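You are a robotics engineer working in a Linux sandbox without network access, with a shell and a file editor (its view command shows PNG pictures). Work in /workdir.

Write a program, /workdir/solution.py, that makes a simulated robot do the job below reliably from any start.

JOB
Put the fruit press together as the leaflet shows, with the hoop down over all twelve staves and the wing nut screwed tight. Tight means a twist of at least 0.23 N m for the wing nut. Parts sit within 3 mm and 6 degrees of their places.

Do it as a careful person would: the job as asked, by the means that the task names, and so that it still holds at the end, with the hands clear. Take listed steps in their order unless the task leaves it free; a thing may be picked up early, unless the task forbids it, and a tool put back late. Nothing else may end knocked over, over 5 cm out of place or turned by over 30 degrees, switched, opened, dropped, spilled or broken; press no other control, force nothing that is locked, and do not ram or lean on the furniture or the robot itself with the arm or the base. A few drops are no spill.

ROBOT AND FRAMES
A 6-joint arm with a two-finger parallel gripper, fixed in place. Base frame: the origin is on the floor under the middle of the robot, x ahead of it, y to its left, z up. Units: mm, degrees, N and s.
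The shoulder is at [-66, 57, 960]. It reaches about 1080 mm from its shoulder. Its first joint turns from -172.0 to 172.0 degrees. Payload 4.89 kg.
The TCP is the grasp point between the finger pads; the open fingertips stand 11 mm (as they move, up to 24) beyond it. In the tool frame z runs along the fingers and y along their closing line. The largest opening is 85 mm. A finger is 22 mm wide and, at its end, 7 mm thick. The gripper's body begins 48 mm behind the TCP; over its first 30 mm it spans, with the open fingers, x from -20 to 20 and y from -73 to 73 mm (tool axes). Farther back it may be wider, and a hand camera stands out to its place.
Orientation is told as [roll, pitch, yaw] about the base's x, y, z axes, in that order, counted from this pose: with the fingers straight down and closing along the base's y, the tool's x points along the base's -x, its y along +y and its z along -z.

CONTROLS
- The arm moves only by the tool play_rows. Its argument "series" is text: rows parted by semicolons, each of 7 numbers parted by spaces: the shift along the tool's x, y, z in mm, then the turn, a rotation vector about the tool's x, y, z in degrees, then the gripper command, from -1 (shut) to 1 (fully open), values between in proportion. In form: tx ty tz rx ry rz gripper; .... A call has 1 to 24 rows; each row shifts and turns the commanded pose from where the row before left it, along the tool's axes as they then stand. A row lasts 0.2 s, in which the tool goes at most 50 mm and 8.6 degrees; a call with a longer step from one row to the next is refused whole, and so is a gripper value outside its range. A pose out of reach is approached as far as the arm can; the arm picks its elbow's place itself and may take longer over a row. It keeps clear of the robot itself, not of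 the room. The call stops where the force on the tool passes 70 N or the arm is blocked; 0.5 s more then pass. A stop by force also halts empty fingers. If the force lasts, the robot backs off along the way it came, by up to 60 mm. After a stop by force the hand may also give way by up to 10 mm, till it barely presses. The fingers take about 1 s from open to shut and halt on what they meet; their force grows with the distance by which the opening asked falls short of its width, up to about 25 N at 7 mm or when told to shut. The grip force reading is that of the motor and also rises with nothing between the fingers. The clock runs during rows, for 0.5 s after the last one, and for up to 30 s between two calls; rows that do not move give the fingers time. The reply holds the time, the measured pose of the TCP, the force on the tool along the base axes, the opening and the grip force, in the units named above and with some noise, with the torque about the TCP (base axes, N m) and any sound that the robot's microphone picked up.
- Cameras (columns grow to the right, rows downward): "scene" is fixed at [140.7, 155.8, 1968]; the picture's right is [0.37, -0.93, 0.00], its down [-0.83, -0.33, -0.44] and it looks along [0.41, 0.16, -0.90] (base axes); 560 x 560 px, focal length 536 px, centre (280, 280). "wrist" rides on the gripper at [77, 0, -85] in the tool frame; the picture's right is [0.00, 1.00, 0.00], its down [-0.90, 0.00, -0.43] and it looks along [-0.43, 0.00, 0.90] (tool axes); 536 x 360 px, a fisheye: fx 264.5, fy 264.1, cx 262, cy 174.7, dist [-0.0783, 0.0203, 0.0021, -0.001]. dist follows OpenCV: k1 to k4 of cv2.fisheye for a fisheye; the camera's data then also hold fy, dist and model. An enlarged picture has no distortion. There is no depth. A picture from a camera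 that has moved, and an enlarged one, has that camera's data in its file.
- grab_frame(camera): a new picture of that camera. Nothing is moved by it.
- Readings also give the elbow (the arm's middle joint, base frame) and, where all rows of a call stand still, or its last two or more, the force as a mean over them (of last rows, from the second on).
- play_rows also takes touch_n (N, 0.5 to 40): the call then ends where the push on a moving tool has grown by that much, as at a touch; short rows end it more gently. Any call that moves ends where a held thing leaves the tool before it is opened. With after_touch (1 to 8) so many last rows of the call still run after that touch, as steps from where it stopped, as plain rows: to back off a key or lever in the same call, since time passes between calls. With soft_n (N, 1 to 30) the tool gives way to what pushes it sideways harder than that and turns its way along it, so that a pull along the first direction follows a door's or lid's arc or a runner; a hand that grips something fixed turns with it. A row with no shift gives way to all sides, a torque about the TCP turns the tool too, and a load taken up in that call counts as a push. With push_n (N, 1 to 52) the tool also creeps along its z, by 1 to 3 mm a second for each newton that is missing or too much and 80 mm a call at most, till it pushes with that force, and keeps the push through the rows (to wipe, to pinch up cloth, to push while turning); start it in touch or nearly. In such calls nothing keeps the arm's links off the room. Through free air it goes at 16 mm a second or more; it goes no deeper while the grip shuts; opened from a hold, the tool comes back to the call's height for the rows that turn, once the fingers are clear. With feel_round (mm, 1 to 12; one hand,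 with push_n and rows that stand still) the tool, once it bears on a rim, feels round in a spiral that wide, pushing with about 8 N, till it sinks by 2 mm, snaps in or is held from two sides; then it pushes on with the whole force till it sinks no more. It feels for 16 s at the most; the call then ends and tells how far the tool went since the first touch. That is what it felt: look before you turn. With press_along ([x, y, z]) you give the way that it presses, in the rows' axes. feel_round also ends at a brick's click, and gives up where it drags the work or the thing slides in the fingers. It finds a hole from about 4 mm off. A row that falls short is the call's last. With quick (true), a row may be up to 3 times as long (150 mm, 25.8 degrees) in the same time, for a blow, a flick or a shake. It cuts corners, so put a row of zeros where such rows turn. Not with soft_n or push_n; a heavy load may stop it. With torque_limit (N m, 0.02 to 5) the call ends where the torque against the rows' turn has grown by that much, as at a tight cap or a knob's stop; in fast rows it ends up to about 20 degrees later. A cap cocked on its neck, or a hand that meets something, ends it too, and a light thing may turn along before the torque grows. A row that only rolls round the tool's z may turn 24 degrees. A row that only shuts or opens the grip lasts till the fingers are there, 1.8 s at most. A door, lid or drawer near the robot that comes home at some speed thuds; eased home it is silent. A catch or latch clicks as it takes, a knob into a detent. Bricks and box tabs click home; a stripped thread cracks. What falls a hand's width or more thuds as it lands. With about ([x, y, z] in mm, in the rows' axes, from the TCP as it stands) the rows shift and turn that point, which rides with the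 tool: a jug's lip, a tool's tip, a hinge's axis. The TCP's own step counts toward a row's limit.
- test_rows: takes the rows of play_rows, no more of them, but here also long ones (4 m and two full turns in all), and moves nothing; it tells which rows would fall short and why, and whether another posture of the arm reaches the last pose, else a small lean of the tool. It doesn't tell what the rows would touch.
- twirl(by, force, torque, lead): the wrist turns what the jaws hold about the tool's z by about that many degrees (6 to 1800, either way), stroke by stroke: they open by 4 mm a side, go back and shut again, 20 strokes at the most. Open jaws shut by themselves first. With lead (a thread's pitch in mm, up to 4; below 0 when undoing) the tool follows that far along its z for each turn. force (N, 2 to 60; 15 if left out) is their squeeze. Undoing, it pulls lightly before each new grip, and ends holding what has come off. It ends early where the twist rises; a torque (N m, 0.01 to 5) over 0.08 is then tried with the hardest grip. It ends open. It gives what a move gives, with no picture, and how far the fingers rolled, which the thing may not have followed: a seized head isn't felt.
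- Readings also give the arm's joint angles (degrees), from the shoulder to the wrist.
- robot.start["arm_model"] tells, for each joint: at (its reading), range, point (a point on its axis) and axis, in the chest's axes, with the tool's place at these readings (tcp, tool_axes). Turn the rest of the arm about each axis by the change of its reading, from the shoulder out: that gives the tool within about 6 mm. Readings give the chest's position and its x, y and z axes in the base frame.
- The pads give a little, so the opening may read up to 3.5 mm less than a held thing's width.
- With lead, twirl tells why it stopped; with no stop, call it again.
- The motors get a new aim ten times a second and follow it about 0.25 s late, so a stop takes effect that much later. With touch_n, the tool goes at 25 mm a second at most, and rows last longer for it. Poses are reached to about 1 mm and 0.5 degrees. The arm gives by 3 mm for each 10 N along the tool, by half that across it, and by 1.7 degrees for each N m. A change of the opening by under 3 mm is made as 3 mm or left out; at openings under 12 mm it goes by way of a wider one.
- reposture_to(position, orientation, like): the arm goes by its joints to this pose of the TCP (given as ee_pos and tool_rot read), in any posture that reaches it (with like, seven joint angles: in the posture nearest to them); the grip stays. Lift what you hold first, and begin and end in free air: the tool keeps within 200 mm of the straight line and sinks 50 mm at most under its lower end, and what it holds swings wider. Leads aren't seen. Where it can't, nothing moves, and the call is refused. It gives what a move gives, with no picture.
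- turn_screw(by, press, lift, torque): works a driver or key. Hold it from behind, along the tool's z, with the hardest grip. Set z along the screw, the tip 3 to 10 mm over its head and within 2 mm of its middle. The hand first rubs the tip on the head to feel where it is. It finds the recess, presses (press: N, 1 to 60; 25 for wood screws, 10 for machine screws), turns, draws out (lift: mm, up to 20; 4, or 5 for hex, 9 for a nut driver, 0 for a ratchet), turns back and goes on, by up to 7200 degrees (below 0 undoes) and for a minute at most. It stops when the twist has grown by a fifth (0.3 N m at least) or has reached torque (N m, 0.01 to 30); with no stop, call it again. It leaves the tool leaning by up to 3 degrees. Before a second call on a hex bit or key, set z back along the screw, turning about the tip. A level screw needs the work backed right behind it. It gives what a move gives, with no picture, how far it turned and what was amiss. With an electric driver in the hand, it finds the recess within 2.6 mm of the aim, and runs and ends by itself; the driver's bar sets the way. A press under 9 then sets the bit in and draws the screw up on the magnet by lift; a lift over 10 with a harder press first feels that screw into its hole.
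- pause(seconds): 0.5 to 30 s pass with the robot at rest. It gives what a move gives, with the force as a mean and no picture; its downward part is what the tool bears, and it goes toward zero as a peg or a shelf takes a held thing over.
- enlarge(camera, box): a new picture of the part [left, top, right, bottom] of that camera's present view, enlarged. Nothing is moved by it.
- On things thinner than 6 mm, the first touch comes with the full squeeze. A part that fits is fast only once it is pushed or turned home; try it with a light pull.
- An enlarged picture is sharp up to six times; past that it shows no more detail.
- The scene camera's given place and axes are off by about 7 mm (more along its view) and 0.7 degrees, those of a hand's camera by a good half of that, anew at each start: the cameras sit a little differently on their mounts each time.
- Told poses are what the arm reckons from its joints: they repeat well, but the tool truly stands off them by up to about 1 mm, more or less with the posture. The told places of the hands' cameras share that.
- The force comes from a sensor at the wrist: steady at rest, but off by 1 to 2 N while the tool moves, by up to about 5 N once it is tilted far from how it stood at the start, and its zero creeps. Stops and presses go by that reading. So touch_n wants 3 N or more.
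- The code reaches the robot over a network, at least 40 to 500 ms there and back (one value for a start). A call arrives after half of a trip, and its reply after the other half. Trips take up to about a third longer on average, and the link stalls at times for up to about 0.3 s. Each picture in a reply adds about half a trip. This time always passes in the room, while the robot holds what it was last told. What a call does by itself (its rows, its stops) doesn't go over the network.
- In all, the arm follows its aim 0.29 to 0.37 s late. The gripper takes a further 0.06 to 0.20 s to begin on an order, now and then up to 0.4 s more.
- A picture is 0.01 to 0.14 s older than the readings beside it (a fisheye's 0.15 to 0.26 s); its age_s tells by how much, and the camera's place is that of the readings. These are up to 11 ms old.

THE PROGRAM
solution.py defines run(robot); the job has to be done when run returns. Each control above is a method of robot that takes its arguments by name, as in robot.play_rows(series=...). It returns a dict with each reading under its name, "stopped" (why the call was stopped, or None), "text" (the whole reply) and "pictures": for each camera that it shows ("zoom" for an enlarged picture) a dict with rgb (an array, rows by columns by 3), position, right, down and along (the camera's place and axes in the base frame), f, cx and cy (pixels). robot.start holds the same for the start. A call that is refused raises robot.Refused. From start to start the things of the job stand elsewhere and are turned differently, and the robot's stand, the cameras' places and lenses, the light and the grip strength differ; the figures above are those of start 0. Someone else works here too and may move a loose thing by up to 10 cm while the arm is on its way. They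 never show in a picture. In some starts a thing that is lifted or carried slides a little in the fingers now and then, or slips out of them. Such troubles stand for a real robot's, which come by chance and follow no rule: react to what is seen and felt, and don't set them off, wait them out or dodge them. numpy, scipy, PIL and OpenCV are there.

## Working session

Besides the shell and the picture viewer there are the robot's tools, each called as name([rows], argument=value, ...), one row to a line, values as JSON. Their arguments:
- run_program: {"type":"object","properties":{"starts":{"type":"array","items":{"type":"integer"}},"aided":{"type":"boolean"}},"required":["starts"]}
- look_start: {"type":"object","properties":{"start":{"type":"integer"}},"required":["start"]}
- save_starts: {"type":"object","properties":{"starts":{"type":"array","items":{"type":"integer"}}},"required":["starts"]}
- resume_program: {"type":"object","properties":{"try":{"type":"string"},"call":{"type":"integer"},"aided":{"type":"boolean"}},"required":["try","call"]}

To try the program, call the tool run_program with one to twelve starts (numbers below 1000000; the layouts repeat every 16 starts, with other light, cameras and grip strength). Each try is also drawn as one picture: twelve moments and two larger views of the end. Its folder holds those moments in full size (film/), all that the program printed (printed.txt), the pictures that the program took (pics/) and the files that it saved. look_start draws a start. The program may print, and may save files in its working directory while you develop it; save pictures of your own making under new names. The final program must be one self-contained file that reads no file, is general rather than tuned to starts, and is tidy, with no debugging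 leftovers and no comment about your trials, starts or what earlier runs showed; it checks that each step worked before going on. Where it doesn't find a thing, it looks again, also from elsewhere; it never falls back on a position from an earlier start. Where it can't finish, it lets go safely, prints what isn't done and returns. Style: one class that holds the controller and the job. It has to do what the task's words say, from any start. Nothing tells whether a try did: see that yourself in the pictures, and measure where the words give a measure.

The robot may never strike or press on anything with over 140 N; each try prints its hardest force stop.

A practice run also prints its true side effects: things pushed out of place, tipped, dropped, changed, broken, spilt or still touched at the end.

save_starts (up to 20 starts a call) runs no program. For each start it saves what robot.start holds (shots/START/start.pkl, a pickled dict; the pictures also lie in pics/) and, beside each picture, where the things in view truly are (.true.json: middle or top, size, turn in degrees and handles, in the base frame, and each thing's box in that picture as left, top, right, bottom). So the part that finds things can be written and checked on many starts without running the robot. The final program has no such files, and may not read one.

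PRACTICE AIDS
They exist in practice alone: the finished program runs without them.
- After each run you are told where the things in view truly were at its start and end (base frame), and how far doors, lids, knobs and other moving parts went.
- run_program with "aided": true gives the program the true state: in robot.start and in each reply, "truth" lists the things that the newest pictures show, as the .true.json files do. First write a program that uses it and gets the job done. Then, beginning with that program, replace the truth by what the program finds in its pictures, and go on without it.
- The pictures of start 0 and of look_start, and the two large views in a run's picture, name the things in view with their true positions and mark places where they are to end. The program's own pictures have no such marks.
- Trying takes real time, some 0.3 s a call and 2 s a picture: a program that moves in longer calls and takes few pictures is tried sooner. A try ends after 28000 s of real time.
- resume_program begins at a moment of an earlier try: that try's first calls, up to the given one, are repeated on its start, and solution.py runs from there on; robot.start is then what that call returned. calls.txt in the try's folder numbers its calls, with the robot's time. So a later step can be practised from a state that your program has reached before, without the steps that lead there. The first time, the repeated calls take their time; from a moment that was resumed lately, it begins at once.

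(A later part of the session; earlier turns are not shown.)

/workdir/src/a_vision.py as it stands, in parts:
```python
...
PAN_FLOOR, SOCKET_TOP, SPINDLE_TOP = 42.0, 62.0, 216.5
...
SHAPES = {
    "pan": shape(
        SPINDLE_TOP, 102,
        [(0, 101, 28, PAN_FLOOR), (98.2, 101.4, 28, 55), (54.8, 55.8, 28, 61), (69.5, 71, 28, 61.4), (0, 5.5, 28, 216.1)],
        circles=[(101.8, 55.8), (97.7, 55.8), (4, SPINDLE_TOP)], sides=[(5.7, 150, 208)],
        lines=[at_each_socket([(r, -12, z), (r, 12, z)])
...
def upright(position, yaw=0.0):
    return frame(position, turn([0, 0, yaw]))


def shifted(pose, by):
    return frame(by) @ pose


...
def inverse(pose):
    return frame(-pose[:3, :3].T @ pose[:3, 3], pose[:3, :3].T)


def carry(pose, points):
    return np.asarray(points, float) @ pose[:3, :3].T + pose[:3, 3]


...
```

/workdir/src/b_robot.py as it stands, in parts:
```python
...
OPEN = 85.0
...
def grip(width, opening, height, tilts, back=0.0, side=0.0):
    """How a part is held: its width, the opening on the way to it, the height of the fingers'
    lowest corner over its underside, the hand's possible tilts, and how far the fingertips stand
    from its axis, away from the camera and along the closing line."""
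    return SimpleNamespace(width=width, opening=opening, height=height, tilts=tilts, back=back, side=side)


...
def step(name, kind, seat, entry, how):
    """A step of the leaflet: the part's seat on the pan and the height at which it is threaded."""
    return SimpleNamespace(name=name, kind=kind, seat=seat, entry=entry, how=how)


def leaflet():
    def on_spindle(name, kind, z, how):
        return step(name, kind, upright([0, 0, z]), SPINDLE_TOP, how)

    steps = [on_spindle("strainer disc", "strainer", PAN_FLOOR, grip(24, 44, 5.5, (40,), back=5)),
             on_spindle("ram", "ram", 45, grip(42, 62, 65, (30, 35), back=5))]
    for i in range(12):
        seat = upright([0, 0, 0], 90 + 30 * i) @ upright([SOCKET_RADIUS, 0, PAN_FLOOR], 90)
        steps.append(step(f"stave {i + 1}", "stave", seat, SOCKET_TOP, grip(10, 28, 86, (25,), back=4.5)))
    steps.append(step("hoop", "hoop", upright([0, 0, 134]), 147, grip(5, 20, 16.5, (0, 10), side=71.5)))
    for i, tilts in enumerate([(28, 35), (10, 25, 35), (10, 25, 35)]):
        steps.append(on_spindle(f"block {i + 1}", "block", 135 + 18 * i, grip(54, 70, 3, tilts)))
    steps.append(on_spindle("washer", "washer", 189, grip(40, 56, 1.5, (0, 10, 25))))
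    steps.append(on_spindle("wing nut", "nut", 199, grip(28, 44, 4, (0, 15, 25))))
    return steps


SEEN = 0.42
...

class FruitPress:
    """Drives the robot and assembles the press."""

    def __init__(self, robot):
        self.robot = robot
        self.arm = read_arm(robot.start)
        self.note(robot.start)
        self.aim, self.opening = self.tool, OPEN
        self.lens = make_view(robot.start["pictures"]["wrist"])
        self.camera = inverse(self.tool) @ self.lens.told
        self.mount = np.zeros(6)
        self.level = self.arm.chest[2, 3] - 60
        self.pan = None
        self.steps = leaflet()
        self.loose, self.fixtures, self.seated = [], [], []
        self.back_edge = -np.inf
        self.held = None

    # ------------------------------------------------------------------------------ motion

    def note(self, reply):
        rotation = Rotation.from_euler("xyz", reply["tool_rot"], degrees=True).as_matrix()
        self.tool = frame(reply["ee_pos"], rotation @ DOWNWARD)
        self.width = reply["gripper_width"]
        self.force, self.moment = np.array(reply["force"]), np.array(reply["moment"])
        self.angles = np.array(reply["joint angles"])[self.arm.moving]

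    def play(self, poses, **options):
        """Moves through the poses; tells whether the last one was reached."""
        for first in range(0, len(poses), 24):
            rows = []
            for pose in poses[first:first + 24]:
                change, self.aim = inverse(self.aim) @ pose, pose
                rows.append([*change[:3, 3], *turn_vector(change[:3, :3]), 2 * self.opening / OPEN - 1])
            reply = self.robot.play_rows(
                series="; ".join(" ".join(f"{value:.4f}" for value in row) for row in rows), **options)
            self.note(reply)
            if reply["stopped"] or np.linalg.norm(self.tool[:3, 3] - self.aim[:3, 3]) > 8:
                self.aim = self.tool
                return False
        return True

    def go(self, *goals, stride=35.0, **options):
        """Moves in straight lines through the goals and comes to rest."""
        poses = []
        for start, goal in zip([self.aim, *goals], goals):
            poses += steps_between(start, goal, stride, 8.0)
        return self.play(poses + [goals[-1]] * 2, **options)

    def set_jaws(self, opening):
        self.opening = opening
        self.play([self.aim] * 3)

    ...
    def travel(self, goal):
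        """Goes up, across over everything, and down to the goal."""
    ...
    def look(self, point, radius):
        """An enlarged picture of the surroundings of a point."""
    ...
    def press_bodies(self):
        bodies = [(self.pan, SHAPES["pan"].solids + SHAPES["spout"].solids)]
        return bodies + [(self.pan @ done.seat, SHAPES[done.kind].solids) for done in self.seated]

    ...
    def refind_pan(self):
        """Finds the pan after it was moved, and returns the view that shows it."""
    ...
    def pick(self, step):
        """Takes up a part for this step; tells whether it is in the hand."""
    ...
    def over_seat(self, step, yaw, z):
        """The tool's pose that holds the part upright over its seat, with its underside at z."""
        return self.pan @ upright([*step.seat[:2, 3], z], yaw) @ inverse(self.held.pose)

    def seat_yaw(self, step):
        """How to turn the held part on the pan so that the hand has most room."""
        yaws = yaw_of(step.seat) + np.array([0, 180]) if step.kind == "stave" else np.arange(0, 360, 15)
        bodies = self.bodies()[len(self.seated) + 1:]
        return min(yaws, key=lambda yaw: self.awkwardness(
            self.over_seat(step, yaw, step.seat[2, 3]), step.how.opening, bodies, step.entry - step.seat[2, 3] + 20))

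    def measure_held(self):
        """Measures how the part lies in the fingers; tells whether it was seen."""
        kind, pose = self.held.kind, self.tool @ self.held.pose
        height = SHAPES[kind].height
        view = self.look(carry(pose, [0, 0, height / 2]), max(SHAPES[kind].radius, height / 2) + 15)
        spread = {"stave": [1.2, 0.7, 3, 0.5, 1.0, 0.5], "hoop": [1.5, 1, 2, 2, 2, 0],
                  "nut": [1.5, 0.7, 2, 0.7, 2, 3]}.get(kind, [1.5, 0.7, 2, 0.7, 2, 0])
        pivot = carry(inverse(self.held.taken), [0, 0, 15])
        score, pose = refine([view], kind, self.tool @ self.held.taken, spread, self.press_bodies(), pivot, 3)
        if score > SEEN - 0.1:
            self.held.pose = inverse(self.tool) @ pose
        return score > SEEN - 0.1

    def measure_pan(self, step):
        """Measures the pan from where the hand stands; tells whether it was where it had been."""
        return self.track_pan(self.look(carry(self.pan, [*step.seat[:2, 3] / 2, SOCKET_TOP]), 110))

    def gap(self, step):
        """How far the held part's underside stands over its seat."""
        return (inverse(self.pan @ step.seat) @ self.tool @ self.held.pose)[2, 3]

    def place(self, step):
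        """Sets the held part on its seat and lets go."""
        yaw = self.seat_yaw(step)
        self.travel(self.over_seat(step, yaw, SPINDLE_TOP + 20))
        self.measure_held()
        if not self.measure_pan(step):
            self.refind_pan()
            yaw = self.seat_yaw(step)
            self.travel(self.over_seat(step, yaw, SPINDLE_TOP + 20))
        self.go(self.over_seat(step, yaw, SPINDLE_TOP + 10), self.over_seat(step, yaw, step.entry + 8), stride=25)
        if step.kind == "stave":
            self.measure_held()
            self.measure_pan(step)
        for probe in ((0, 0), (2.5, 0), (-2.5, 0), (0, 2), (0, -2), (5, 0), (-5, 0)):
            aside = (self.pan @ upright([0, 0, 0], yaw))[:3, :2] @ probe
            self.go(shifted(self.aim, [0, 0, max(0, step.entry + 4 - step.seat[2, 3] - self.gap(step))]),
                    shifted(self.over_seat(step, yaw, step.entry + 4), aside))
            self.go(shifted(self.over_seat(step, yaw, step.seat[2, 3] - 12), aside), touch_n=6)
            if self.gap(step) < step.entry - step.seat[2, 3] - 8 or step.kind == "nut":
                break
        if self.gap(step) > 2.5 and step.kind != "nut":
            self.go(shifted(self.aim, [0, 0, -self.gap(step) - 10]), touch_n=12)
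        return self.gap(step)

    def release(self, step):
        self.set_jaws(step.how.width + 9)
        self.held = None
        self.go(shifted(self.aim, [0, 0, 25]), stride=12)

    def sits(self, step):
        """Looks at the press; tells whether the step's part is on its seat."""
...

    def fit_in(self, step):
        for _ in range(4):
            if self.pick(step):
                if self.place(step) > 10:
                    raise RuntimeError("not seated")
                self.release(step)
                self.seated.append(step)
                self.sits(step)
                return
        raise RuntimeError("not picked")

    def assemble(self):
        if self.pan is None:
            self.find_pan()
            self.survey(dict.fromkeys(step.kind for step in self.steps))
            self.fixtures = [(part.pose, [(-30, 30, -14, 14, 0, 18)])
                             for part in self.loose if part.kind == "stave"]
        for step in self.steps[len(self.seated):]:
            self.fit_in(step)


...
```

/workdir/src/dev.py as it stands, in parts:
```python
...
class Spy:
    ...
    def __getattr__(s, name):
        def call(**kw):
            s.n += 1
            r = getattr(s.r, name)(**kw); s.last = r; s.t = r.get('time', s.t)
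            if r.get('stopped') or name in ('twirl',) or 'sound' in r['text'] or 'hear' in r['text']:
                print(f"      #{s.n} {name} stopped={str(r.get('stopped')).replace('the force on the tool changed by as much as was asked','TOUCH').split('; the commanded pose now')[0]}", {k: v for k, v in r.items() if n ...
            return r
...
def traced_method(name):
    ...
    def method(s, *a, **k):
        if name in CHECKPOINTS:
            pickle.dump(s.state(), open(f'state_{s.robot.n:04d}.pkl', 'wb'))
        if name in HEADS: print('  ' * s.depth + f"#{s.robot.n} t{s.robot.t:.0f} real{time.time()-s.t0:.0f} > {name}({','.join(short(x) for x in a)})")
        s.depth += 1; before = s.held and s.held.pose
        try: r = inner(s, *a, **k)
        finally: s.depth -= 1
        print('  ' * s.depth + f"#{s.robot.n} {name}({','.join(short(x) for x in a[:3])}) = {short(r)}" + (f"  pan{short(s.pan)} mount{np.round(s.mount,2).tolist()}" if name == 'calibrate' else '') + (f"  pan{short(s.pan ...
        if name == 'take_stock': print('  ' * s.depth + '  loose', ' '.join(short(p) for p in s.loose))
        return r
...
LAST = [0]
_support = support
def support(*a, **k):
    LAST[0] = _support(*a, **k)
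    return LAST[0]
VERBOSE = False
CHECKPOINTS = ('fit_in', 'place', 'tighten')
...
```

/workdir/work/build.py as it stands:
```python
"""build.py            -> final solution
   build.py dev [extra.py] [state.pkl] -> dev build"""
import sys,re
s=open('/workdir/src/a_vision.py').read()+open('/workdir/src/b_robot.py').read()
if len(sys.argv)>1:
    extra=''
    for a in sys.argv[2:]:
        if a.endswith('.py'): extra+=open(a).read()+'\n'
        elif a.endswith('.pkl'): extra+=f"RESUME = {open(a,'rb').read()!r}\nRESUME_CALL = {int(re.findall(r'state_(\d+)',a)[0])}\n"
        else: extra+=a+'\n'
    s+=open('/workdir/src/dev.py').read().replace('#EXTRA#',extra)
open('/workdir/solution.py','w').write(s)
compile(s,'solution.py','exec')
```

View /workdir/work/v.png

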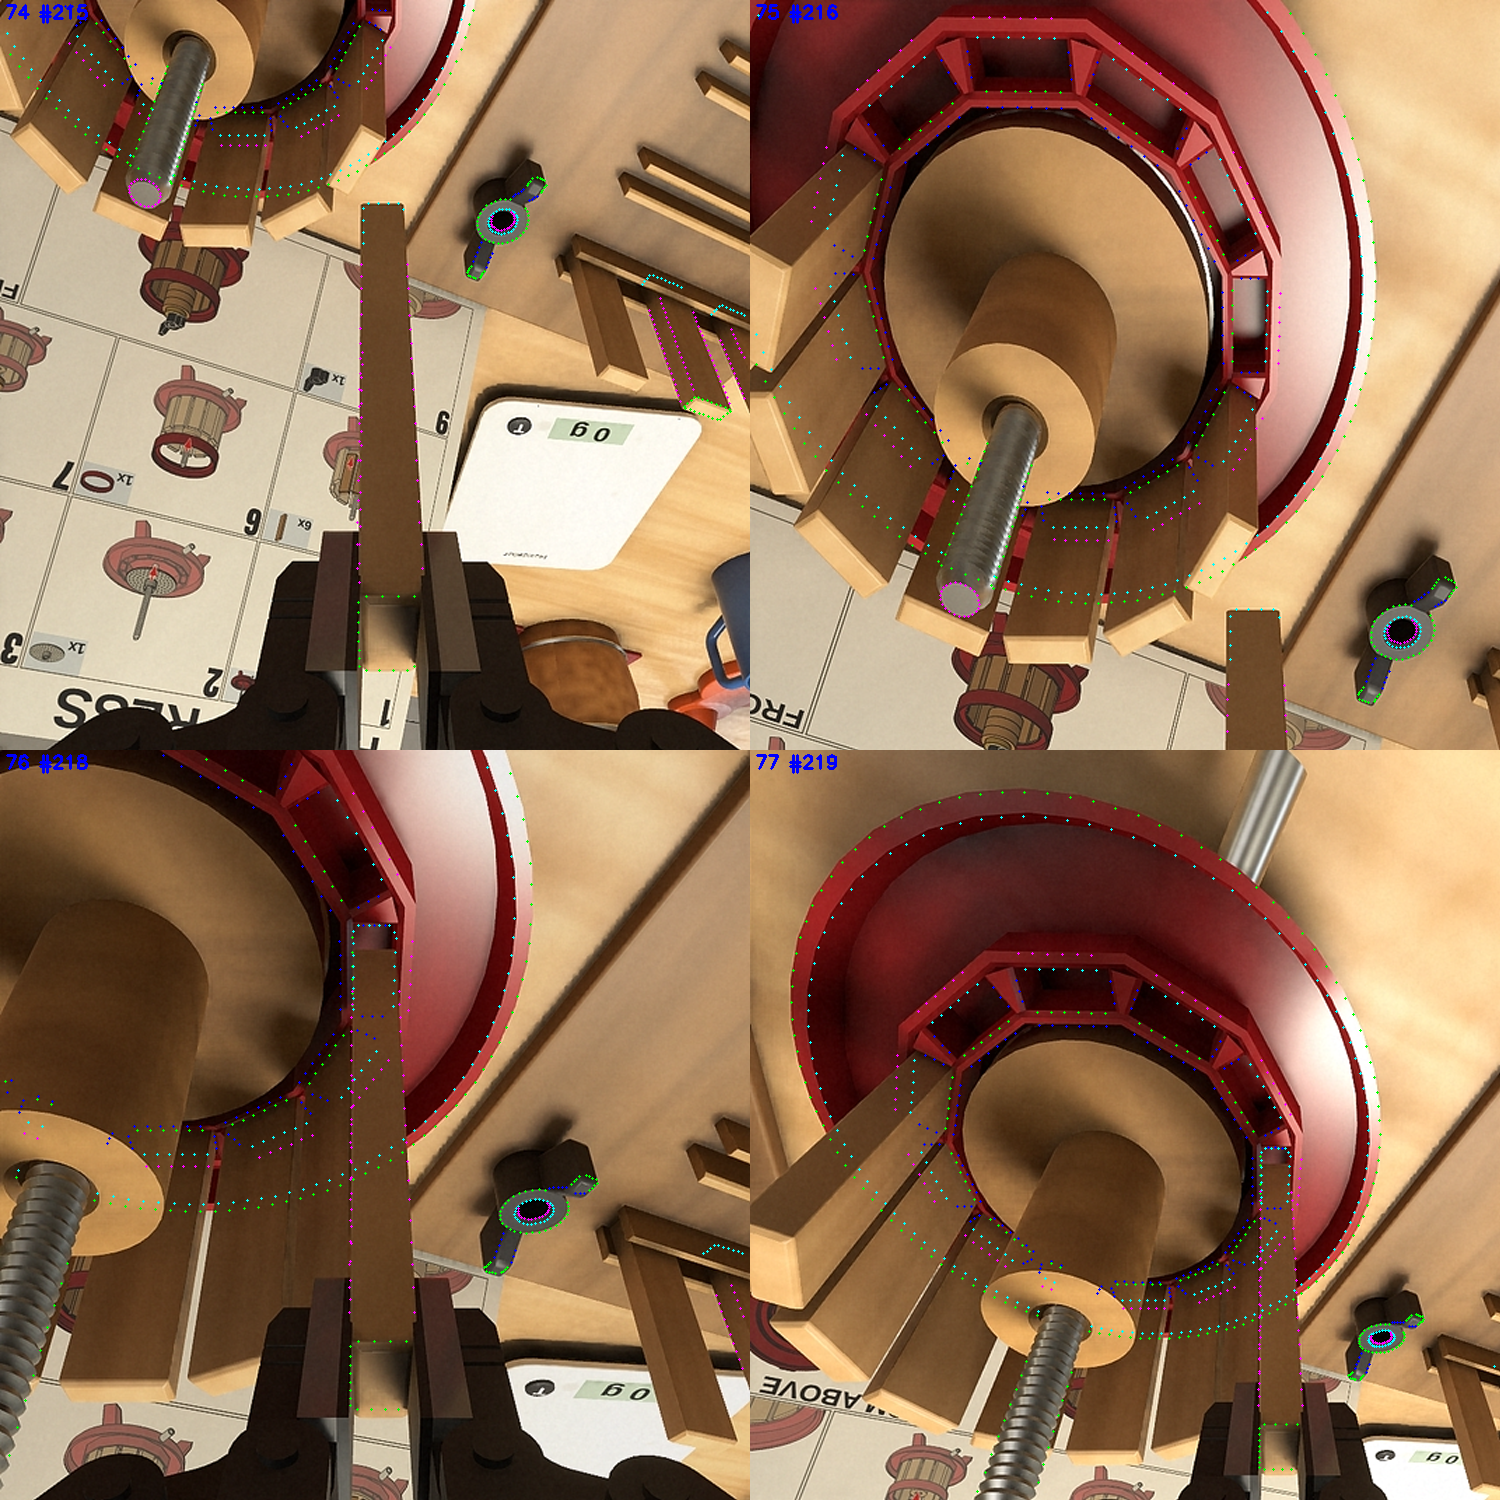

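```bash
cd /workdir && python - <<'EOF'
p='/workdir/src/b_robot.py'
s=open(p).read()
old=s[s.index('    def place(self, step):'):s.index('    def release(self, step):')]
new='''    def lower(self, step, yaw):
        """Lowers the held part by touch, trying a little aside where it catches at the entry.
        Tells whether it went in."""
        depth = step.entry - step.seat[2, 3]
        self.go(self.over_seat(step, yaw, SPINDLE_TOP + 14))
        for probe in ((0, 0), (3, 0), (-3, 0), (0, 2.5), (0, -2.5)):
            aside = (self.pan @ upright([0, 0, 0], yaw))[:3, :2] @ probe
            if any(probe):
                self.go(shifted(self.aim, [0, 0, 4]),
                        shifted(self.over_seat(step, yaw, step.seat[2, 3] + self.gap(step) + 4), aside))
            self.go(shifted(self.over_seat(step, yaw, step.seat[2, 3] - 15), aside), touch_n=6)
            if self.gap(step) < depth - 7 or step.kind == "nut":
                break
        else:
            return False
        if self.gap(step) > 2.5 and step.kind != "nut":
            self.go(shifted(self.aim, [0, 0, -self.gap(step) - 10]), touch_n=12)
        return True

    def place(self, step):
        """Sets the held part on its seat; tells whether it got there."""
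        for _ in range(4):
            yaw = self.seat_yaw(step)
            self.travel(self.over_seat(step, yaw, SPINDLE_TOP + 25))
            self.measure_held()
            if not self.measure_pan(step):
                self.refind_pan()
            elif self.lower(step, yaw):
                return True
        return False

'''
s=s.replace(old,new)
s=s.replace('''                if self.place(step) > 10:
''','''                if not self.place(step):
''')
s=s.replace('''        spread = {"stave": [1.2, 0.7, 3, 0.5, 1.0, 0.5], "hoop": [1.5, 1, 2, 2, 2, 0],
                  "nut": [1.5, 0.7, 2, 0.7, 2, 3]}.get(kind, [1.5, 0.7, 2, 0.7, 2, 0])
''','''        spread = {"stave": [1.2, 0.7, 5, 0.5, 0.6, 0.5], "hoop": [1.5, 1, 3, 2, 2, 0],
                  "nut": [1.5, 0.7, 4, 0.7, 2, 3]}.get(kind, [1.5, 0.7, 4, 0.7, 2, 0])
''')
open(p,'w').write(s)
p='/workdir/src/dev.py'
s=open(p).read()
s=s.replace('''_support = support
def support(*a, **k):
    LAST[0] = _support(*a, **k)
    return LAST[0]
''','''_refine = refine
def refine(*a, **k):
    r = _refine(*a, **k); LAST[0] = r[0]
    return r
''')
s=s.replace('''if name == 'measure_held' and s.held else ''))''','''if name == 'measure_held' and s.held else '') + (f" gap{s.gap(a[0]):.1f}" if name == 'lower' and s.held else ''))''')
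s=s.replace("""            if r.get('stopped') or name in ('twirl',) or 'sound' in r['text'] or 'hear' in r['text']:""","""            if (r.get('stopped') and 'as much as was asked' not in r['stopped']) or name in ('twirl',) or 'sound' in r['text'] or 'hear' in r['text']:""")
open(p,'w').write(s)
EOF
python work/build.py dev 'def MAIN(d):
    st=d.steps[len(d.seated)]; d.place(st); d.release(st); d.seated.append(st); d.sits(st)
    for st in d.steps[len(d.seated):19]: d.fit_in(st)
    st=d.steps[19]; d.pick(st); d.place(st)' runs/011_start0/state_0213.pkl && echo ok
```

```text
ok
```

resume_program(try="011_start0", call=213)

```text
start 0: the program ran to its end; ended at 761 s after 185 calls; force stops 0; side effects: press pan is still touched; picture: runs/012_start0/film.png
truly, at the start (base frame, mm): fruit press pan middle [609.0, 256.0, 1008.0], turned -96.0 degrees; beech stave middle [515.0, 612.0, 962.0], turned -90.0 degrees; beech stave middle [515.0, 555.0, 962.0], turned -90.0 degrees; beech stave middle [515.0, 498.0, 962.0], turned -90.0 degrees; beech stave middle [575.0, 612.0, 962.0], turned -90.0 degrees; beech stave middle [575.0, 555.0, 962.0], turned -90.0 degrees; beech stave middle [575.0, 498.0, 962.0], turned -90.0 degrees; beech stave middle [635.0, 612.0, 962.0], turned -90.0 degrees; beech stave middle [635.0, 555.0, 962.0], turned -90.0 degrees; beech stave middle [635.0, 498.0, 962.0], turned -90.0 degrees; beech stave middle [695.0, 612.0, 962.0], turned -90.0 degrees; beech stave middle [695.0, 555.0, 962.0], turned -90.0 degrees; beech stave middle [695.0, 498.0, 962.0], turned -90.0 degrees; strainer disc middle [478.0, 55.0, 919.0], turned -85.0 degrees; pressing ram middle [517.0, -93.0, 955.0], turned -90.0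 degrees; basket hoop middle [673.0, -71.0, 924.0], turned -90.0 degrees
truly, at the end (base frame, mm): fruit press pan middle [609.0, 256.0, 1008.0], turned -96.0 degrees; beech stave middle [656.0, 305.0, 994.0], turned 145.0 degrees; beech stave middle [670.0, 218.0, 994.0], turned -126.0 degrees; beech stave middle [614.0, 193.0, 994.0], turned 174.0 degrees; beech stave middle [594.0, 311.0, 994.0], turned -155.0 degrees; beech stave middle [681.0, 249.0, 994.0], turned -96.0 degrees; beech stave middle [646.0, 198.0, 994.0], turned -154.0 degrees; beech stave middle [569.0, 291.0, 994.0], turned -126.0 degrees; beech stave middle [626.0, 316.0, 994.0], turned 174.0 degrees; beech stave middle [676.0, 280.0, 994.0], turned 114.0 degrees; beech stave middle [563.0, 229.0, 994.0], turned 114.0 degrees; beech stave middle [558.0, 261.0, 994.0], turned -96.0 degrees; beech stave middle [584.0, 204.0, 994.0], turned 144.0 degrees; strainer disc middle [621.0, 254.0, 951.0], turned -31.0 degrees; pressing ram middle [621.0, 254.0, 990.0], turned -62.0 degrees; basket hoop middle [621.0, 255.0, 1048.0], turned -66.0 degrees
0 l0.0>[0. 0. 0.] w0.0
    #375 track_pan(view44) = True  pan<620.8,255.7,898.5 y175.1 l0.0> s0.65
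      #377 t732 play{'touch_n': 6} n6 ok=False <609.3,250.2,1139.8 y25.3 l34.7> err[ 0.4 -0.1 94.7][ 0.3 -0.1  0.2] F[-2.7 -1.4  0.6] M[0.11 -0.22 -0.01] w0.0
      #379 t735 play{'touch_n': 6} n5 ok=False <612.1,252.1,1142.3 y24.9 l34.7> err[ 0.5  0.5 97.2][-0.4 -0.1  0.1] F[-3.5 -1.5  1.3] M[0.06 -0.20 -0.02] w0.0
      #381 t738 play{'touch_n': 6} n5 ok=False <606.1,249.4,1137.8 y24.8 l35.2> err[-0.1  0.3 92.7][-0.1  0.4 -0.1] F[-1.8 -1.5  1.1] M[0.11 -0.14 0.01] w0.0
      #383 t741 play{'touch_n': 6} n5 ok=False <607.5,251.8,1139.2 y25.3 l34.7> err[-0.3 -0.8 94.1][ 0.3 -0.1  0.2] F[-2.4 -1.5  1. ] M[0.09 -0.15 -0.01] w0.0
      #385 t744 play{'touch_n': 6} n5 ok=False <610.0,248.6,1139.9 y24.8 l34.7> err[ 0.   0.5 94.8][-0.  -0.1 -0.2] F[-2.4 -1.5  0.9] M[0.09 -0.18 -0.01] w0.0
    #385 lower(block 1,210) = False gap79.8
    #385 seat_yaw(block 1) = 195
    #387 measure_held() = False s0.13 moved<0.0,0.0,0.0 y0.0 l0.0>[0. 0. 0.] w0.0
    #388 track_pan(view46) = True  pan<620.9,255.8,898.7 y174.6 l0.0> s0.72
      #390 t749 play{'touch_n': 6} n6 ok=False <607.5,253.9,1139.6 y9.4 l34.9> err[-0.5  0.1 94.4][ 0.2  0.1 -0.2] F[-2.6 -1.2  1. ] M[0.12 -0.19 0.03] w0.0
      #392 t752 play{'touch_n': 6} n5 ok=False <612.0,254.6,1142.4 y9.4 l34.6> err[ 1.1  0.3 97.2][-0.4 -0.2  0.1] F[-1.3 -1.2  1.2] M[0.16 -0.19 0.06] w0.0
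      #394 t755 play{'touch_n': 6} n5 ok=False <603.8,252.8,1137.0 y9.4 l34.9> err[-1.2 -0.5 91.8][ 0.1  0.1 -0.2] F[-2.2 -1.6  0.7] M[0.17 -0.17 0.08] w0.0
      #396 t758 play{'touch_n': 6} n5 ok=False <608.2,256.4,1140.5 y9.9 l34.8> err[ 0.6  0.2 95.3][ 0.4 -0.   0.2] F[-1.8 -1.6  0.3] M[0.19 -0.22 0.07] w0.0
      #398 t760 play{'touch_n': 6} n5 ok=False <608.2,252.0,1139.8 y9.5 l34.9> err[-0.2  0.7 94.6][-0.2  0.1  0.1] F[-2.8 -1.8  1.3] M[0.16 -0.17 0.07] w0.0
    #398 lower(block 1,195) = False gap79.6
  #398 place(block 1) = False
Traceback (most recent call last):
  File "solution.py", line 1104, in run
    MAIN(d)
    ~~~~^^^
  File "solution.py", line 1087, in MAIN
    for st in d.steps[len(d.seated):19]: d.fit_in(st)
                                         ~~~~~~~~^^^^
  File "solution.py", line 1063, in method
    try: r = inner(s, *a, **k)
             ~~~~~^^^^^^^^^^^^
  File "solution.py", line 984, in fit_in
    raise RuntimeError("not seated")
RuntimeError: not seated

END real 407.5958113670349 sim 760.5 calls 398 pics 47
```

```bash
cd /workdir && cat runs/012_start0/printed.txt | cut -c1-260 | head -150
```

```text
#214 t0 real1 > place(stave 8)
  #214 seat_yaw(stave 8) = 210.00
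  #216 measure_held() = True s0.71 moved<1.1,1.0,0.2 y-0.3 l0.5>[-0.2 -0.5 -0.3] w10.1
  #217 track_pan(view1) = True  pan<620.9,255.8,898.7 y174.6 l0.0> s0.79
    #219 t434 play{'touch_n': 6} n8 ok=False <589.0,308.4,1054.7 y25.5 l24.8> err[-0.2 -0.7 15.1][0.5 0.1 0.1] F[-0.1 -0.6  1.3] M[0.17 -0.25 0.00] w10.1
  #219 lower(stave 8,210.00) = True gap0.1
#219 place(stave 8) = True
#221 release(stave 8) = None
  #223 track_pan(view2) = True  pan<620.4,255.6,898.5 y174.5 l0.0> s0.79
#223 sits(stave 8) = [0.67,<0.1,-0.1,-1.0 y0.0 l0.5>]
#223 t440 real23 > fit_in(stave 9)
  #223 t440 real23 > pick(stave 9)
      #225 review(stave<633.8,612.7,908.4 y90.5 l0.0>s0.56) = view3
    #225 find(stave) = [stave<633.8,612.7,908.4 y90.5 l0.0>s0.56,view3]
    #225 grips_on(stave<633.8,612.7,908.4 y90.5 l0.0>s0.56,stave 9) = [[90.50,25]]
    #229 t452 play{'touch_n': 5} n3 ok=True <634.6,607.4,1019.2 y91.1 l24.8> err[-0.  -0.2 -1.9][ 0.4 -0.2 -0.3] F[-0.9 -0.7  0. ] M[0.11 -0.13 -0.05] w27.9
  #231 pick(stave 9) = True
  #231 t456 real36 > place(stave 9)
    #231 seat_yaw(stave 9) = 240.00
    #233 measure_held() = True s0.64 moved<0.5,0.6,-0.8 y-0.0 l0.3>[ 0.1 -0.3 -0. ] w10.1
    #234 track_pan(view6) = True  pan<620.4,256.2,898.8 y174.6 l0.0> s0.77
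      #236 t470 play{'touch_n': 6} n8 ok=False <567.0,287.3,1051.6 y54.3 l24.4> err[ 0.3  0.3 13.9][ 0.  -0.1 -0.2] F[-1.  -1.2  1.1] M[0.14 -0.22 -0.04] w10.1
    #236 lower(stave 9,240.00) = True gap-1.1
  #236 place(stave 9) = True
  #238 release(stave 9) = None
    #240 track_pan(view7) = True  pan<620.3,256.0,898.6 y175.2 l0.0> s0.79
  #240 sits(stave 9) = [0.65,<0.1,-0.0,1.9 y-0.0 l0.3>]
#240 fit_in(stave 9) = None
#240 t477 real59 > fit_in(stave 10)
  #240 t477 real59 > pick(stave 10)
      #242 review(stave<693.7,555.8,908.5 y90.2 l0.0>s0.55) = view8
    #242 find(stave) = [stave<693.7,555.8,908.5 y90.2 l0.0>s0.55,view8]
    #242 grips_on(stave<693.7,555.8,908.5 y90.2 l0.0>s0.55,stave 10) = [[90.17,25]]
    #246 t489 play{'touch_n': 5} n3 ok=True <692.7,550.5,1020.3 y91.3 l24.9> err[-1.7  0.1 -0.7][ 0.2 -0.1  0.1] F[-1.2 -0.6  0.7] M[0.05 -0.16 -0.08] w27.9
  #248 pick(stave 10) = True
  #248 t492 real71 > place(stave 10)
    #248 seat_yaw(stave 10) = 270.00
    #250 measure_held() = True s0.57 moved<-0.5,-0.4,3.8 y-0.4 l1.1>[-1.1  0.1 -0.4] w10.1
    #251 track_pan(view11) = True  pan<620.4,256.1,898.7 y175.2 l0.0> s0.75
      #253 t506 play{'touch_n': 6} n8 ok=False <558.3,255.3,1069.7 y86.3 l24.9> err[ 0.  -0.7 35.7][ 0.1 -0.1  0.4] F[-0.5 -0.4  1.7] M[-0.01 -0.18 -0.07] w10.1
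      #255 t509 play{'touch_n': 6} n4 ok=False <559.2,258.7,1070.3 y85.7 l24.8> err[ 0.7 -0.3 36.3][-0.2 -0.2 -0.1] F[-0.5 -1.1  1.4] M[0.04 -0.18 -0.05] w10.1
      #257 t512 play{'touch_n': 6} n4 ok=False <557.3,253.4,1069.7 y85.7 l25.3> err[-0.7  0.4 35.7][-0.   0.3 -0.1] F[-0.3 -0.7  0.7] M[0.10 -0.27 -0.08] w10.1
      #259 t515 play{'touch_n': 6} n4 ok=False <555.7,256.0,1069.7 y86.0 l24.6> err[-0.1 -0.2 35.7][ 0.1 -0.4  0.1] F[-0.2 -1.   0.9] M[-0.02 -0.21 -0.07] w10.1
      #261 t517 play{'touch_n': 6} n4 ok=False <560.5,255.5,1069.7 y86.0 l25.2> err[-0.3 -0.3 35.7][-0.1  0.2  0.2] F[-0.6 -0.9  0.7] M[0.03 -0.26 -0.09] w10.1
    #261 lower(stave 10,270.00) = False gap20.7
    #261 seat_yaw(stave 10) = 270.00
    #263 measure_held() = True s0.67 moved<-1.6,2.4,-17.0 y0.2 l1.3>[1.3 0.4 0.2] w10.1
    #264 track_pan(view13) = True  pan<620.5,256.1,898.6 y174.6 l0.0> s0.76
      #266 t530 play{'touch_n': 6} n8 ok=False <559.7,257.9,1070.2 y85.0 l25.5> err[ 1.6  0.5 19.3][ 0.1  0.1 -0.1] F[-0.3 -1.   1.2] M[0.03 -0.16 -0.05] w10.1
      #267 t531 play{'touch_n': 12} n3 ok=False <559.2,258.1,1069.2 y85.0 l25.4> err[-0.5  0.2 13.3][ 0.1 -0.1  0. ] F[-0.6 -1.1 -0.3] M[0.00 -0.19 -0.08] w10.1
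    #267 lower(stave 10,270.00) = True gap3.3
  #267 place(stave 10) = True
  #269 release(stave 10) = None
    #271 track_pan(view14) = True  pan<620.4,255.8,898.6 y174.4 l0.0> s0.79
  #271 sits(stave 10) = [0.61,<0.1,0.2,2.1 y-0.0 l0.6>]
#271 fit_in(stave 10) = None
#271 t539 real135 > fit_in(stave 11)
  #271 t539 real135 > pick(stave 11)
      #273 review(stave<694.4,613.2,908.5 y90.8 l0.0>s0.52) = view15
    #273 find(stave) = [stave<694.4,613.2,908.5 y90.8 l0.0>s0.52,view15]
    #273 grips_on(stave<694.4,613.2,908.5 y90.8 l0.0>s0.52,stave 11) = [[90.85,25]]
    #277 t551 play{'touch_n': 5} n3 ok=True <695.2,607.5,1022.1 y90.7 l25.0> err[0.8 0.3 0.8][0. 0. 0.] F[-0.8 -0.7  0.9] M[0.04 -0.12 -0.05] w27.9
  #279 pick(stave 11) = True
  #279 t555 real148 > place(stave 11)
    #279 seat_yaw(stave 11) = 120.00
    #282 measure_held() = True s0.77 moved<0.6,0.2,-0.4 y-0.0 l0.4>[ 0.2 -0.3 -0. ] w10.1
    #283 track_pan(view18) = True  pan<620.0,255.3,898.7 y174.5 l0.0> s0.75
      #285 t573 play{'touch_n': 6} n8 ok=False <560.6,234.5,1054.1 y-65.7 l24.8> err[-0.1  0.2 14.3][-0.   0.1 -0.3] F[ 1.4 -2.4  1.7] M[0.39 -0.03 0.06] w10.1
    #285 lower(stave 11,120.00) = True gap-0.7
  #285 place(stave 11) = True
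  #287 release(stave 11) = None
    #289 track_pan(view19) = True  pan<620.2,255.7,898.6 y174.5 l0.0> s0.82
  #289 sits(stave 11) = [0.80,<-0.2,-0.2,2.4 y0.0 l0.3>]
#289 fit_in(stave 11) = None
#289 t580 real179 > fit_in(stave 12)
  #289 t580 real179 > pick(stave 12)
      #303 t601 real197 > take_stock([view20,view21,view22,view23,view24,view25,..],[stave])
      #303 take_stock([view20,view21,view22,view23,view24,view25,..],[stave]) = None
        loose block<500.8,419.1,908.4 y-0.0 l0.0>s0.77 hoop<673.5,-69.6,909.0 y-0.0 l0.0>s0.75 block<715.4,68.2,908.2 y-0.0 l0.0>s0.74 block<634.6,85.4,908.4 y-0.0 l0.0>s0.74 washer<508.9,727.0,898.1 y-0.0 l0.0>s0.68 nut<684.6,429.3,908.5 y-0.6 l0.0>s0.61 stav
      #305 review(stave<694.4,498.7,908.5 y90.4 l0.0>s0.52) = view27
    #305 find(stave) = [stave<694.4,498.7,908.5 y90.4 l0.0>s0.52,view27]
    #305 grips_on(stave<694.4,498.7,908.5 y90.4 l0.0>s0.52,stave 12) = [[90.40,25]]
    #309 t618 play{'touch_n': 5} n3 ok=True <694.5,493.4,1021.8 y90.9 l25.2> err[-0.1  0.4  0.5][ 0.3  0.2 -0. ] F[-1.3 -0.7  1.1] M[0.02 -0.19 -0.08] w27.9
  #311 pick(stave 12) = True
  #311 t622 real221 > place(stave 12)
    #311 seat_yaw(stave 12) = 150.00
    #314 measure_held() = True s0.70 moved<1.0,1.1,0.2 y-0.1 l0.5>[ 0.2 -0.5 -0.1] w10.1
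    #315 track_pan(view30) = True  pan<620.6,255.4,898.9 y174.5 l0.0> s0.75
      #317 t639 play{'touch_n': 6} n8 ok=False <579.7,207.6,1053.9 y-35.1 l24.5> err[-0.1  0.1 14.8][ 0.3 -0.2  0.1] F[-0.9 -1.9  1.6] M[0.33 -0.15 0.13] w10.1
    #317 lower(stave 12,150.00) = True gap-0.2
  #317 place(stave 12) = True
  #319 release(stave 12) = None
    #321 track_pan(view31) = True  pan<620.1,255.8,898.6 y174.4 l0.0> s0.78
  #321 sits(stave 12) = [0.63,<0.1,-0.3,2.6 y0.0 l0.6>]
#321 fit_in(stave 12) = None
#321 t646 real249 > fit_in(hoop)
  #321 t646 real249 > pick(hoop)
      #323 review(hoop<673.6,-69.9,908.9 y-0.0 l0.0>s0.75) = view32
    #323 find(hoop) = [hoop<673.6,-69.9,908.9 y-0.0 l0.0>s0.75,view32]
    #323 grips_on(hoop<673.6,-69.9,908.9 y-0.0 l0.0>s0.75,hoop) = [[0,0],[345,0],[15,0],[0,10],[330,0],[30,0],..]
    #327 t657 play{'touch_n': 5} n3 ok=True <672.7,1.4,950.7 y-0.1 l0.4> err[-0.9 -0.4  1.2][-0.2 -0.4 -0.1] F[-0.8 -1.2  0.6] M[0.18 -0.11 0.00] w18.9
  #329 pick(hoop) = True
  #329 t660 real264 > place(hoop)
    #329 seat_yaw(hoop) = 210
    #331 measure_held() = True s0.73 moved<-0.9,0.9,-3.2 y0.0 l1.8>[ 1.8 -0.1 -0. ] w5.7
    #332 track_pan(view35) = True  pan<620.1,256.2,898.5 y174.5 l0.0> s0.61
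      #334 t672 play{'touch_n': 6} n6 ok=False <590.7,321.5,1074.8 y24.5 l2.3> err[ 0.3  0.1 14.2][-0.2 -0.1  0. ] F[-0.4 -1.3  1.9] M[0.35 -0.05 0.01] w5.7
    #334 lower(hoop,210) = True gap-0.6
  #334 place(hoop) = True
  #336 release(hoop) = None
    #338 track_pan(view36) = True  pan<620.5,255.8,898.6 y175.0 l0.0> s0.75
  #338 sits(hoop) = [0.79,<-0.2,-0.3,0.4 y0.0 l0.0>]
#338 fit_in(hoop) = None
#338 t678 real288 > fit_in(block 1)
  #338 t678 real288 > pick(block 1)
        #340 track_pan(view37) = True  pan<620.1,255.8,898.5 y174.0 l0.0> s0.75
      #340 review(block<634.3,85.3,908.3 y-0.0 l0.0>s0.74) = view37
    #340 find(block) = [block<634.3,85.3,908.3 y-0.0 l0.0>s0.74,view37]
    #340 grips_on(block<634.3,85.3,908.3 y-0.0 l0.0>s0.74,block 1) = [[30,35],[45,28],[45,35],[30,28],[135,28],[60,35],..]
    #344 t690 play{'touch_n': 5} n3 ok=True <622.9,78.9,935.4 y29.8 l34.8> err[-1.3 -0.6  0.4][-0.2 -0.2 -0.1] F[-2.2 -0.8  0. ] M[0.09 -0.28 -0.04] w69.9
  #346 pick(block 1) = True
  #346 t693 real302 > place(block 1)
    #346 seat_yaw(block 1) = 210
      #347 play_rows stopped=stopped in row 4: the held thing left the tool; the commanded pose is now the measured one {}
    #347 t695 play n14 ok=False <622.8,79.8,1110.0 y29.7 l34.9> err[  14.7 -170.8  -56.5][3.2 0.1 4.9] F[-1.8 -0.8 -0.4] M[0.12 -0.25 -0.05] w5.7
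    #348 measure_held() = False s0.31 moved<0.0,0.0,0.0 y0.0 l0.0>[0. 0. 0.] w5.7
    #349 track_pan(view40) = True  pan<620.8,255.8,898.7 y174.3 l0.0> s0.66
      #351 t699 play{'touch_n': 6} n6 ok=False <607.8,249.9,1139.1 y24.3 l34.6> err[-1.  -0.6 93.8][ 0.2 -0.2 -0. ] F[-1.8 -1.1  0.5] M[0.11 -0.19 -0.01] w0.0
      #353 t702 play{'touch_n': 6} n5 ok=False <612.8,252.3,1142.4 y24.3 l35.1> err[ 1.3  0.5 97.1][-0.2  0.3  0.3] F[-1.7 -1.   1.3] M[0.15 -0.27 -0.01] w0.0
      #355 t705 play{'touch_n': 6} n5 ok=False <605.4,249.0,1136.9 y23.9 l35.0> err[-0.7 -0.3 91.6][-0.1  0.2 -0.3] F[-3.5 -2.3  1.6] M[0.16 -0.20 0.02] w0.0
      #357 t708 play{'touch_n': 6} n5 ok=False <607.5,253.2,1139.7 y24.2 l34.5> err[-0.3  0.4 94.4][ 0.1 -0.3 -0. ] F[-2.5 -1.6  0.2] M[0.15 -0.28 -0.01] w0.0
      #359 t710 play{'touch_n': 6} n5 ok=False <610.0,248.2,1139.7 y24.3 l34.5> err[ 0.2 -0.1 94.4][ 0.2 -0.3 -0. ] F[-3.4 -1.7  1.4] M[0.13 -0.20 0.02] w0.0
    #359 lower(block 1,210) = False gap79.4
    #359 seat_yaw(block 1) = 210
    #361 measure_held() = False s0.22 moved<0.0,0.0,0.0 y0.0 l0.0>[0. 0. 0.] w0.0
    #362 track_pan(view42) = True  pan<620.7,255.8,898.9 y174.4 l0.0> s0.65
      #364 t716 play{'touch_n': 6} n6 ok=False <609.0,250.1,1139.8 y24.3 l35.0> err[ 0.3 -0.5 94.3][ 0.1  0.2 -0.1] F[-2.1 -1.4  0.9] M[0.13 -0.15 0.02] w0.0
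      #366 t718 play{'touch_n': 6} n5 ok=False <611.7,251.8,1142.1 y24.2 l34.9> err[ 0.2 -0.  96.6][-0.4  0.1  0.1] F[-3.  -1.9  1.1] M[0.09 -0.17 0.00] w0.0
      #368 t721 play{'touch_n': 6} n5 ok=False <605.8,249.5,1137.6 y24.2 l35.0> err[-0.2  0.2 92.1][ 0.   0.2 -0.1] F[-3.3 -2.1  1.1] M[0.12 -0.21 0.00] w0.0
      #370 t724 play{'touch_n': 6} n5 ok=False <607.4,252.8,1139.5 y24.2 l34.7> err[-0.3 -0.1 94. ][ 0.  -0.1 -0.1] F[-2.5 -1.9  0.8] M[0.17 -0.25 0.02] w0.0
      #372 t727 play{'touch_n': 6} n5 ok=False <609.5,248.0,1139.3 y24.2 l34.7> err[-0.3 -0.3 93.8][ 0.  -0.1 -0.1] F[-6.8 -3.   4. ] M[0.02 -0.06 -0.02] w0.0
    #372 lower(block 1,210) = False gap78.8
    #372 seat_yaw(block 1) = 210
    #374 measure_held() = False s0.27 moved<0.0,0.0,0.0 y0.0 l0.0>[0. 0. 0.] w0.0
    #375 track_pan(view44) = True  pan<620.8,255.7,898.5 y175.1 l0.0> s0.65
      #377 t732 play{'touch_n': 6} n6 ok=False <609.3,250.2,1139.8 y25.3 l34.7> err[ 0.4 -0.1 94.7][ 0.3 -0.1  0.2] F[-2.7 -1.4  0.6] M[0.11 -0.22 -0.01] w0.0
      #379 t735 play{'touch_n': 6} n5 ok=False <612.1,252.1,1142.3 y24.9 l34.7> err[ 0.5  0.5 97.2][-0.4 -0.1  0.1] F[-3.5 -1.5  1.3] M[0.06 -0.20 -0.02] w0.0
      #381 t738 play{'touch_n': 6} n5 ok=False <606.1,249.4,1137.8 y24.8 l35.2> err[-0.1  0.3 92.7][-0.1  0.4 -0.1] F[-1.8 -1.5  1.1] M[0.11 -0.14 0.01] w0.0
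      #383 t741 play{'touch_n': 6} n5 ok=False <607.5,251.8,1139.2 y25.3 l34.7> err[-0.3 -0.8 94.1][ 0.3 -0.1  0.2] F[-2.4 -1.5  1. ] M[0.09 -0.15 -0.01] w0.0
      #385 t744 play{'touch_n': 6} n5 ok=False <610.0,248.6,1139.9 y24.8 l34.7> err[ 0.   0.5 94.8][-0.  -0.1 -0.2] F[-2.4 -1.5  0.9] M[0.09 -0.18 -0.01] w0.0
```

View /workdir/runs/012_start0/film.png

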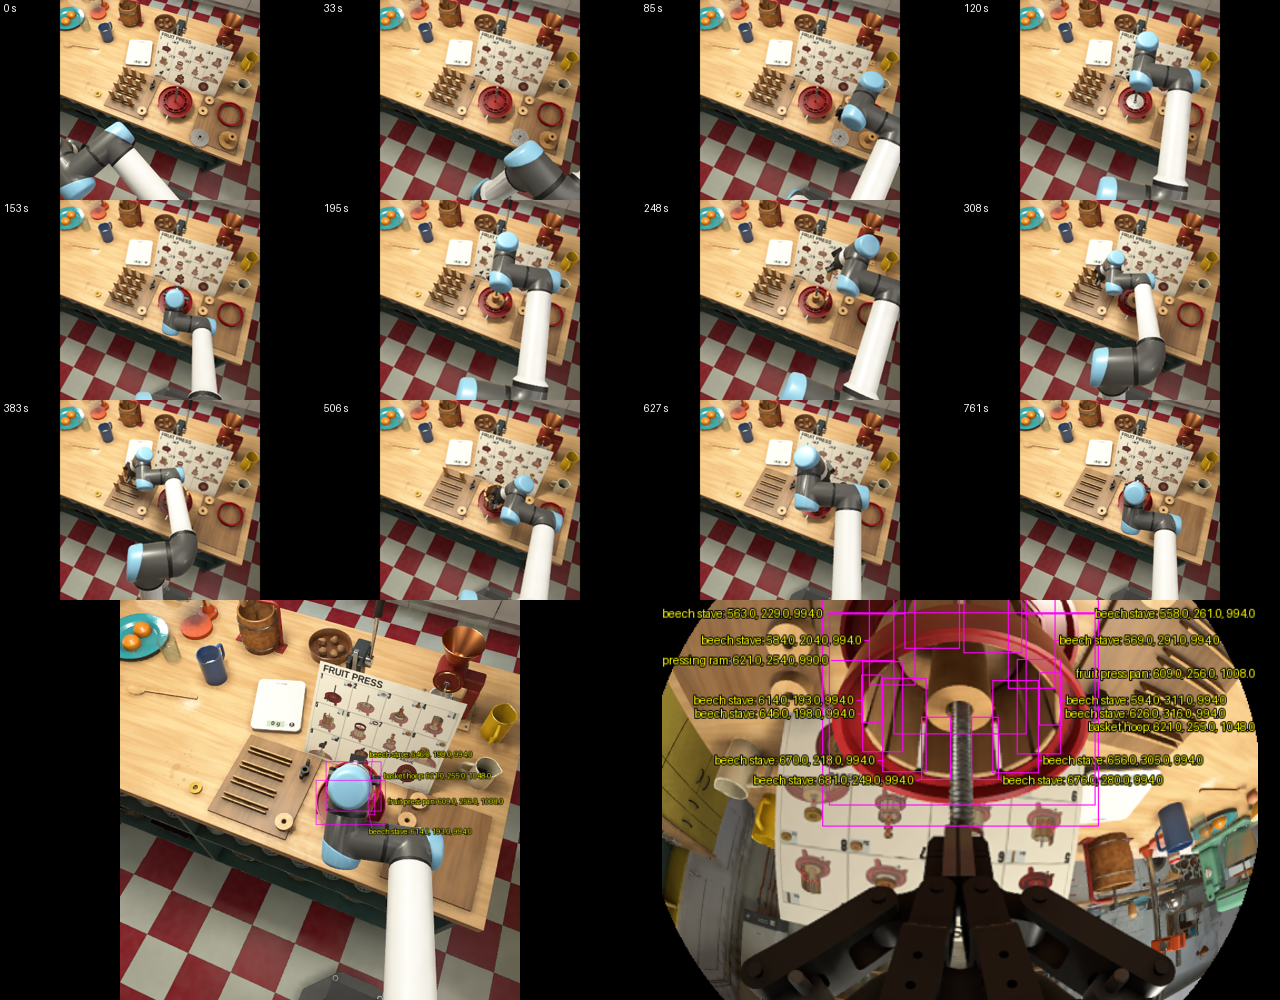

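```bash
cd /workdir
python - <<'EOF'
p='/workdir/src/b_robot.py'
s=open(p).read()
s=s.replace('''class FruitPress:
''','''class Slipped(Exception):
    """The held part has left the fingers."""


class FruitPress:
''')
s=s.replace('''            self.note(reply)
            if reply["stopped"] or np.linalg.norm(self.tool[:3, 3] - self.aim[:3, 3]) > 8:
                self.aim = self.tool
                return False
        return True
''','''            self.note(reply)
            short = reply["stopped"] or np.linalg.norm(self.tool[:3, 3] - self.aim[:3, 3]) > 8
            if short:
                self.aim = self.tool
            if self.held and self.width < 0.6 * self.held.width:
                self.held = None
                raise Slipped
            if short:
                return False
        return True
''')
s=s.replace('''        self.set_jaws(step.how.width + 9)
        self.held = None
''','''        self.held = None
        self.set_jaws(step.how.width + 9)
''')
old=s[s.index('    def measure_held(self):'):s.index('    def measure_pan(self, step):')]
new='''    def measure_held(self, slide_only=False):
        """Measures how the part lies in the fingers; tells whether it was seen."""
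        kind, pose = self.held.kind, self.tool @ (self.held.pose if slide_only else self.held.taken)
        height = SHAPES[kind].height
        view = self.look(carry(pose, [0, 0, height / 2 - 5]), max(SHAPES[kind].radius, height / 2) + 20)
        spread = {"stave": [1.2, 0.7, 2, 0.5, 0.6, 0.5], "hoop": [1.5, 1, 2, 2, 2, 0],
                  "nut": [1.5, 0.7, 2, 0.7, 2, 3]}.get(kind, [1.5, 0.7, 2, 0.7, 2, 0])
        spread = [0.5, 0.5, 2, 0, 0, 0] if slide_only else spread
        pivot = carry(inverse(pose) @ self.tool, [0, 0, 15])
        score, pose = max((refine([view], kind, shifted(pose, [0, 0, -slide]), spread, self.press_bodies(), pivot)
                           for slide in range(0, 29 if height > 50 else 15, 7)), key=lambda option: option[0])
        if score > SEEN - 0.1:
            self.held.pose = inverse(self.tool) @ pose
        return score > SEEN - 0.1

'''
s=s.replace(old,new)
s=s.replace('''            if self.gap(step) < depth - 7 or step.kind == "nut":
                break
''','''            if self.gap(step) > 4 and not any(probe):
                self.measure_held(slide_only=True)
            if self.gap(step) < depth - 7 or step.kind == "nut":
                break
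''')
old=s[s.index('    def fit_in(self, step):'):s.index('    def assemble(self):')]
new='''    def fit_in(self, step):
        for _ in range(5):
            try:
                if self.pick(step):
                    if not self.place(step):
                        raise RuntimeError("not seated")
                    self.release(step)
                    self.seated.append(step)
                    self.sits(step)
                    return
            except Slipped:
                self.opening = OPEN
        raise RuntimeError("not picked")

'''
s=s.replace(old,new)
s=s.replace('grip(10, 28, 86, (25,), back=4.5)','grip(10, 28, 80, (25,), back=5)')
s=s.replace('grip(54, 70, 3, tilts)','grip(54, 70, 2, tilts, back=7)')
open(p,'w').write(s)

p='/workdir/src/dev.py'
s=open(p).read()
s=s.replace("""            if (r.get('stopped') and 'as much as was asked' not in r['stopped']) or name in ('twirl',) or 'sound' in r['text'] or 'hear' in r['text']:
""","""            if any(w in r['text'] for w in ('sound', 'hear', 'thud', 'click', 'crack', 'left the')): print('      TEXT', [l for l in r['text'].split('\\n') if any(w in l for w in ('sound', 'hear', 'thud', 'click', 'crack', 'left the'))])
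            if (r.get('stopped') and 'as much as was asked' not in r['stopped']) or name in ('twirl',):
""")
s=s.replace("""    r = _refine(*a, **k); LAST[0] = r[0]
""","""    r = _refine(*a, **k); LAST.append(r[0])
""")
s=s.replace("""        s.depth += 1; before = s.held and s.held.pose
""","""        s.depth += 1; before = s.held and s.held.pose; n0 = len(LAST)
""")
s=s.replace("""f"  pan{short(s.pan)} s{LAST[0]:.2f}\"""","""f"  pan{short(s.pan)} s{short(LAST[n0:])}\"""").replace("""f" s{LAST[0]:.2f} moved""","""f" s{short(LAST[n0:])} moved""")
open(p,'w').write(s)
EOF
python work/build.py dev 'def MAIN(d):
    for st in d.steps[len(d.seated):19]: d.fit_in(st)
    st=d.steps[19]; d.pick(st); d.place(st)' runs/012_start0/state_0338.pkl && echo ok; tail -5 runs/012_start0/calls.txt | cut -c1-200
```

```text
ok
394 755.0 s play_rows
395 756.5 s play_rows
396 757.6 s play_rows
397 759.2 s play_rows
398 760.5 s play_rows
```

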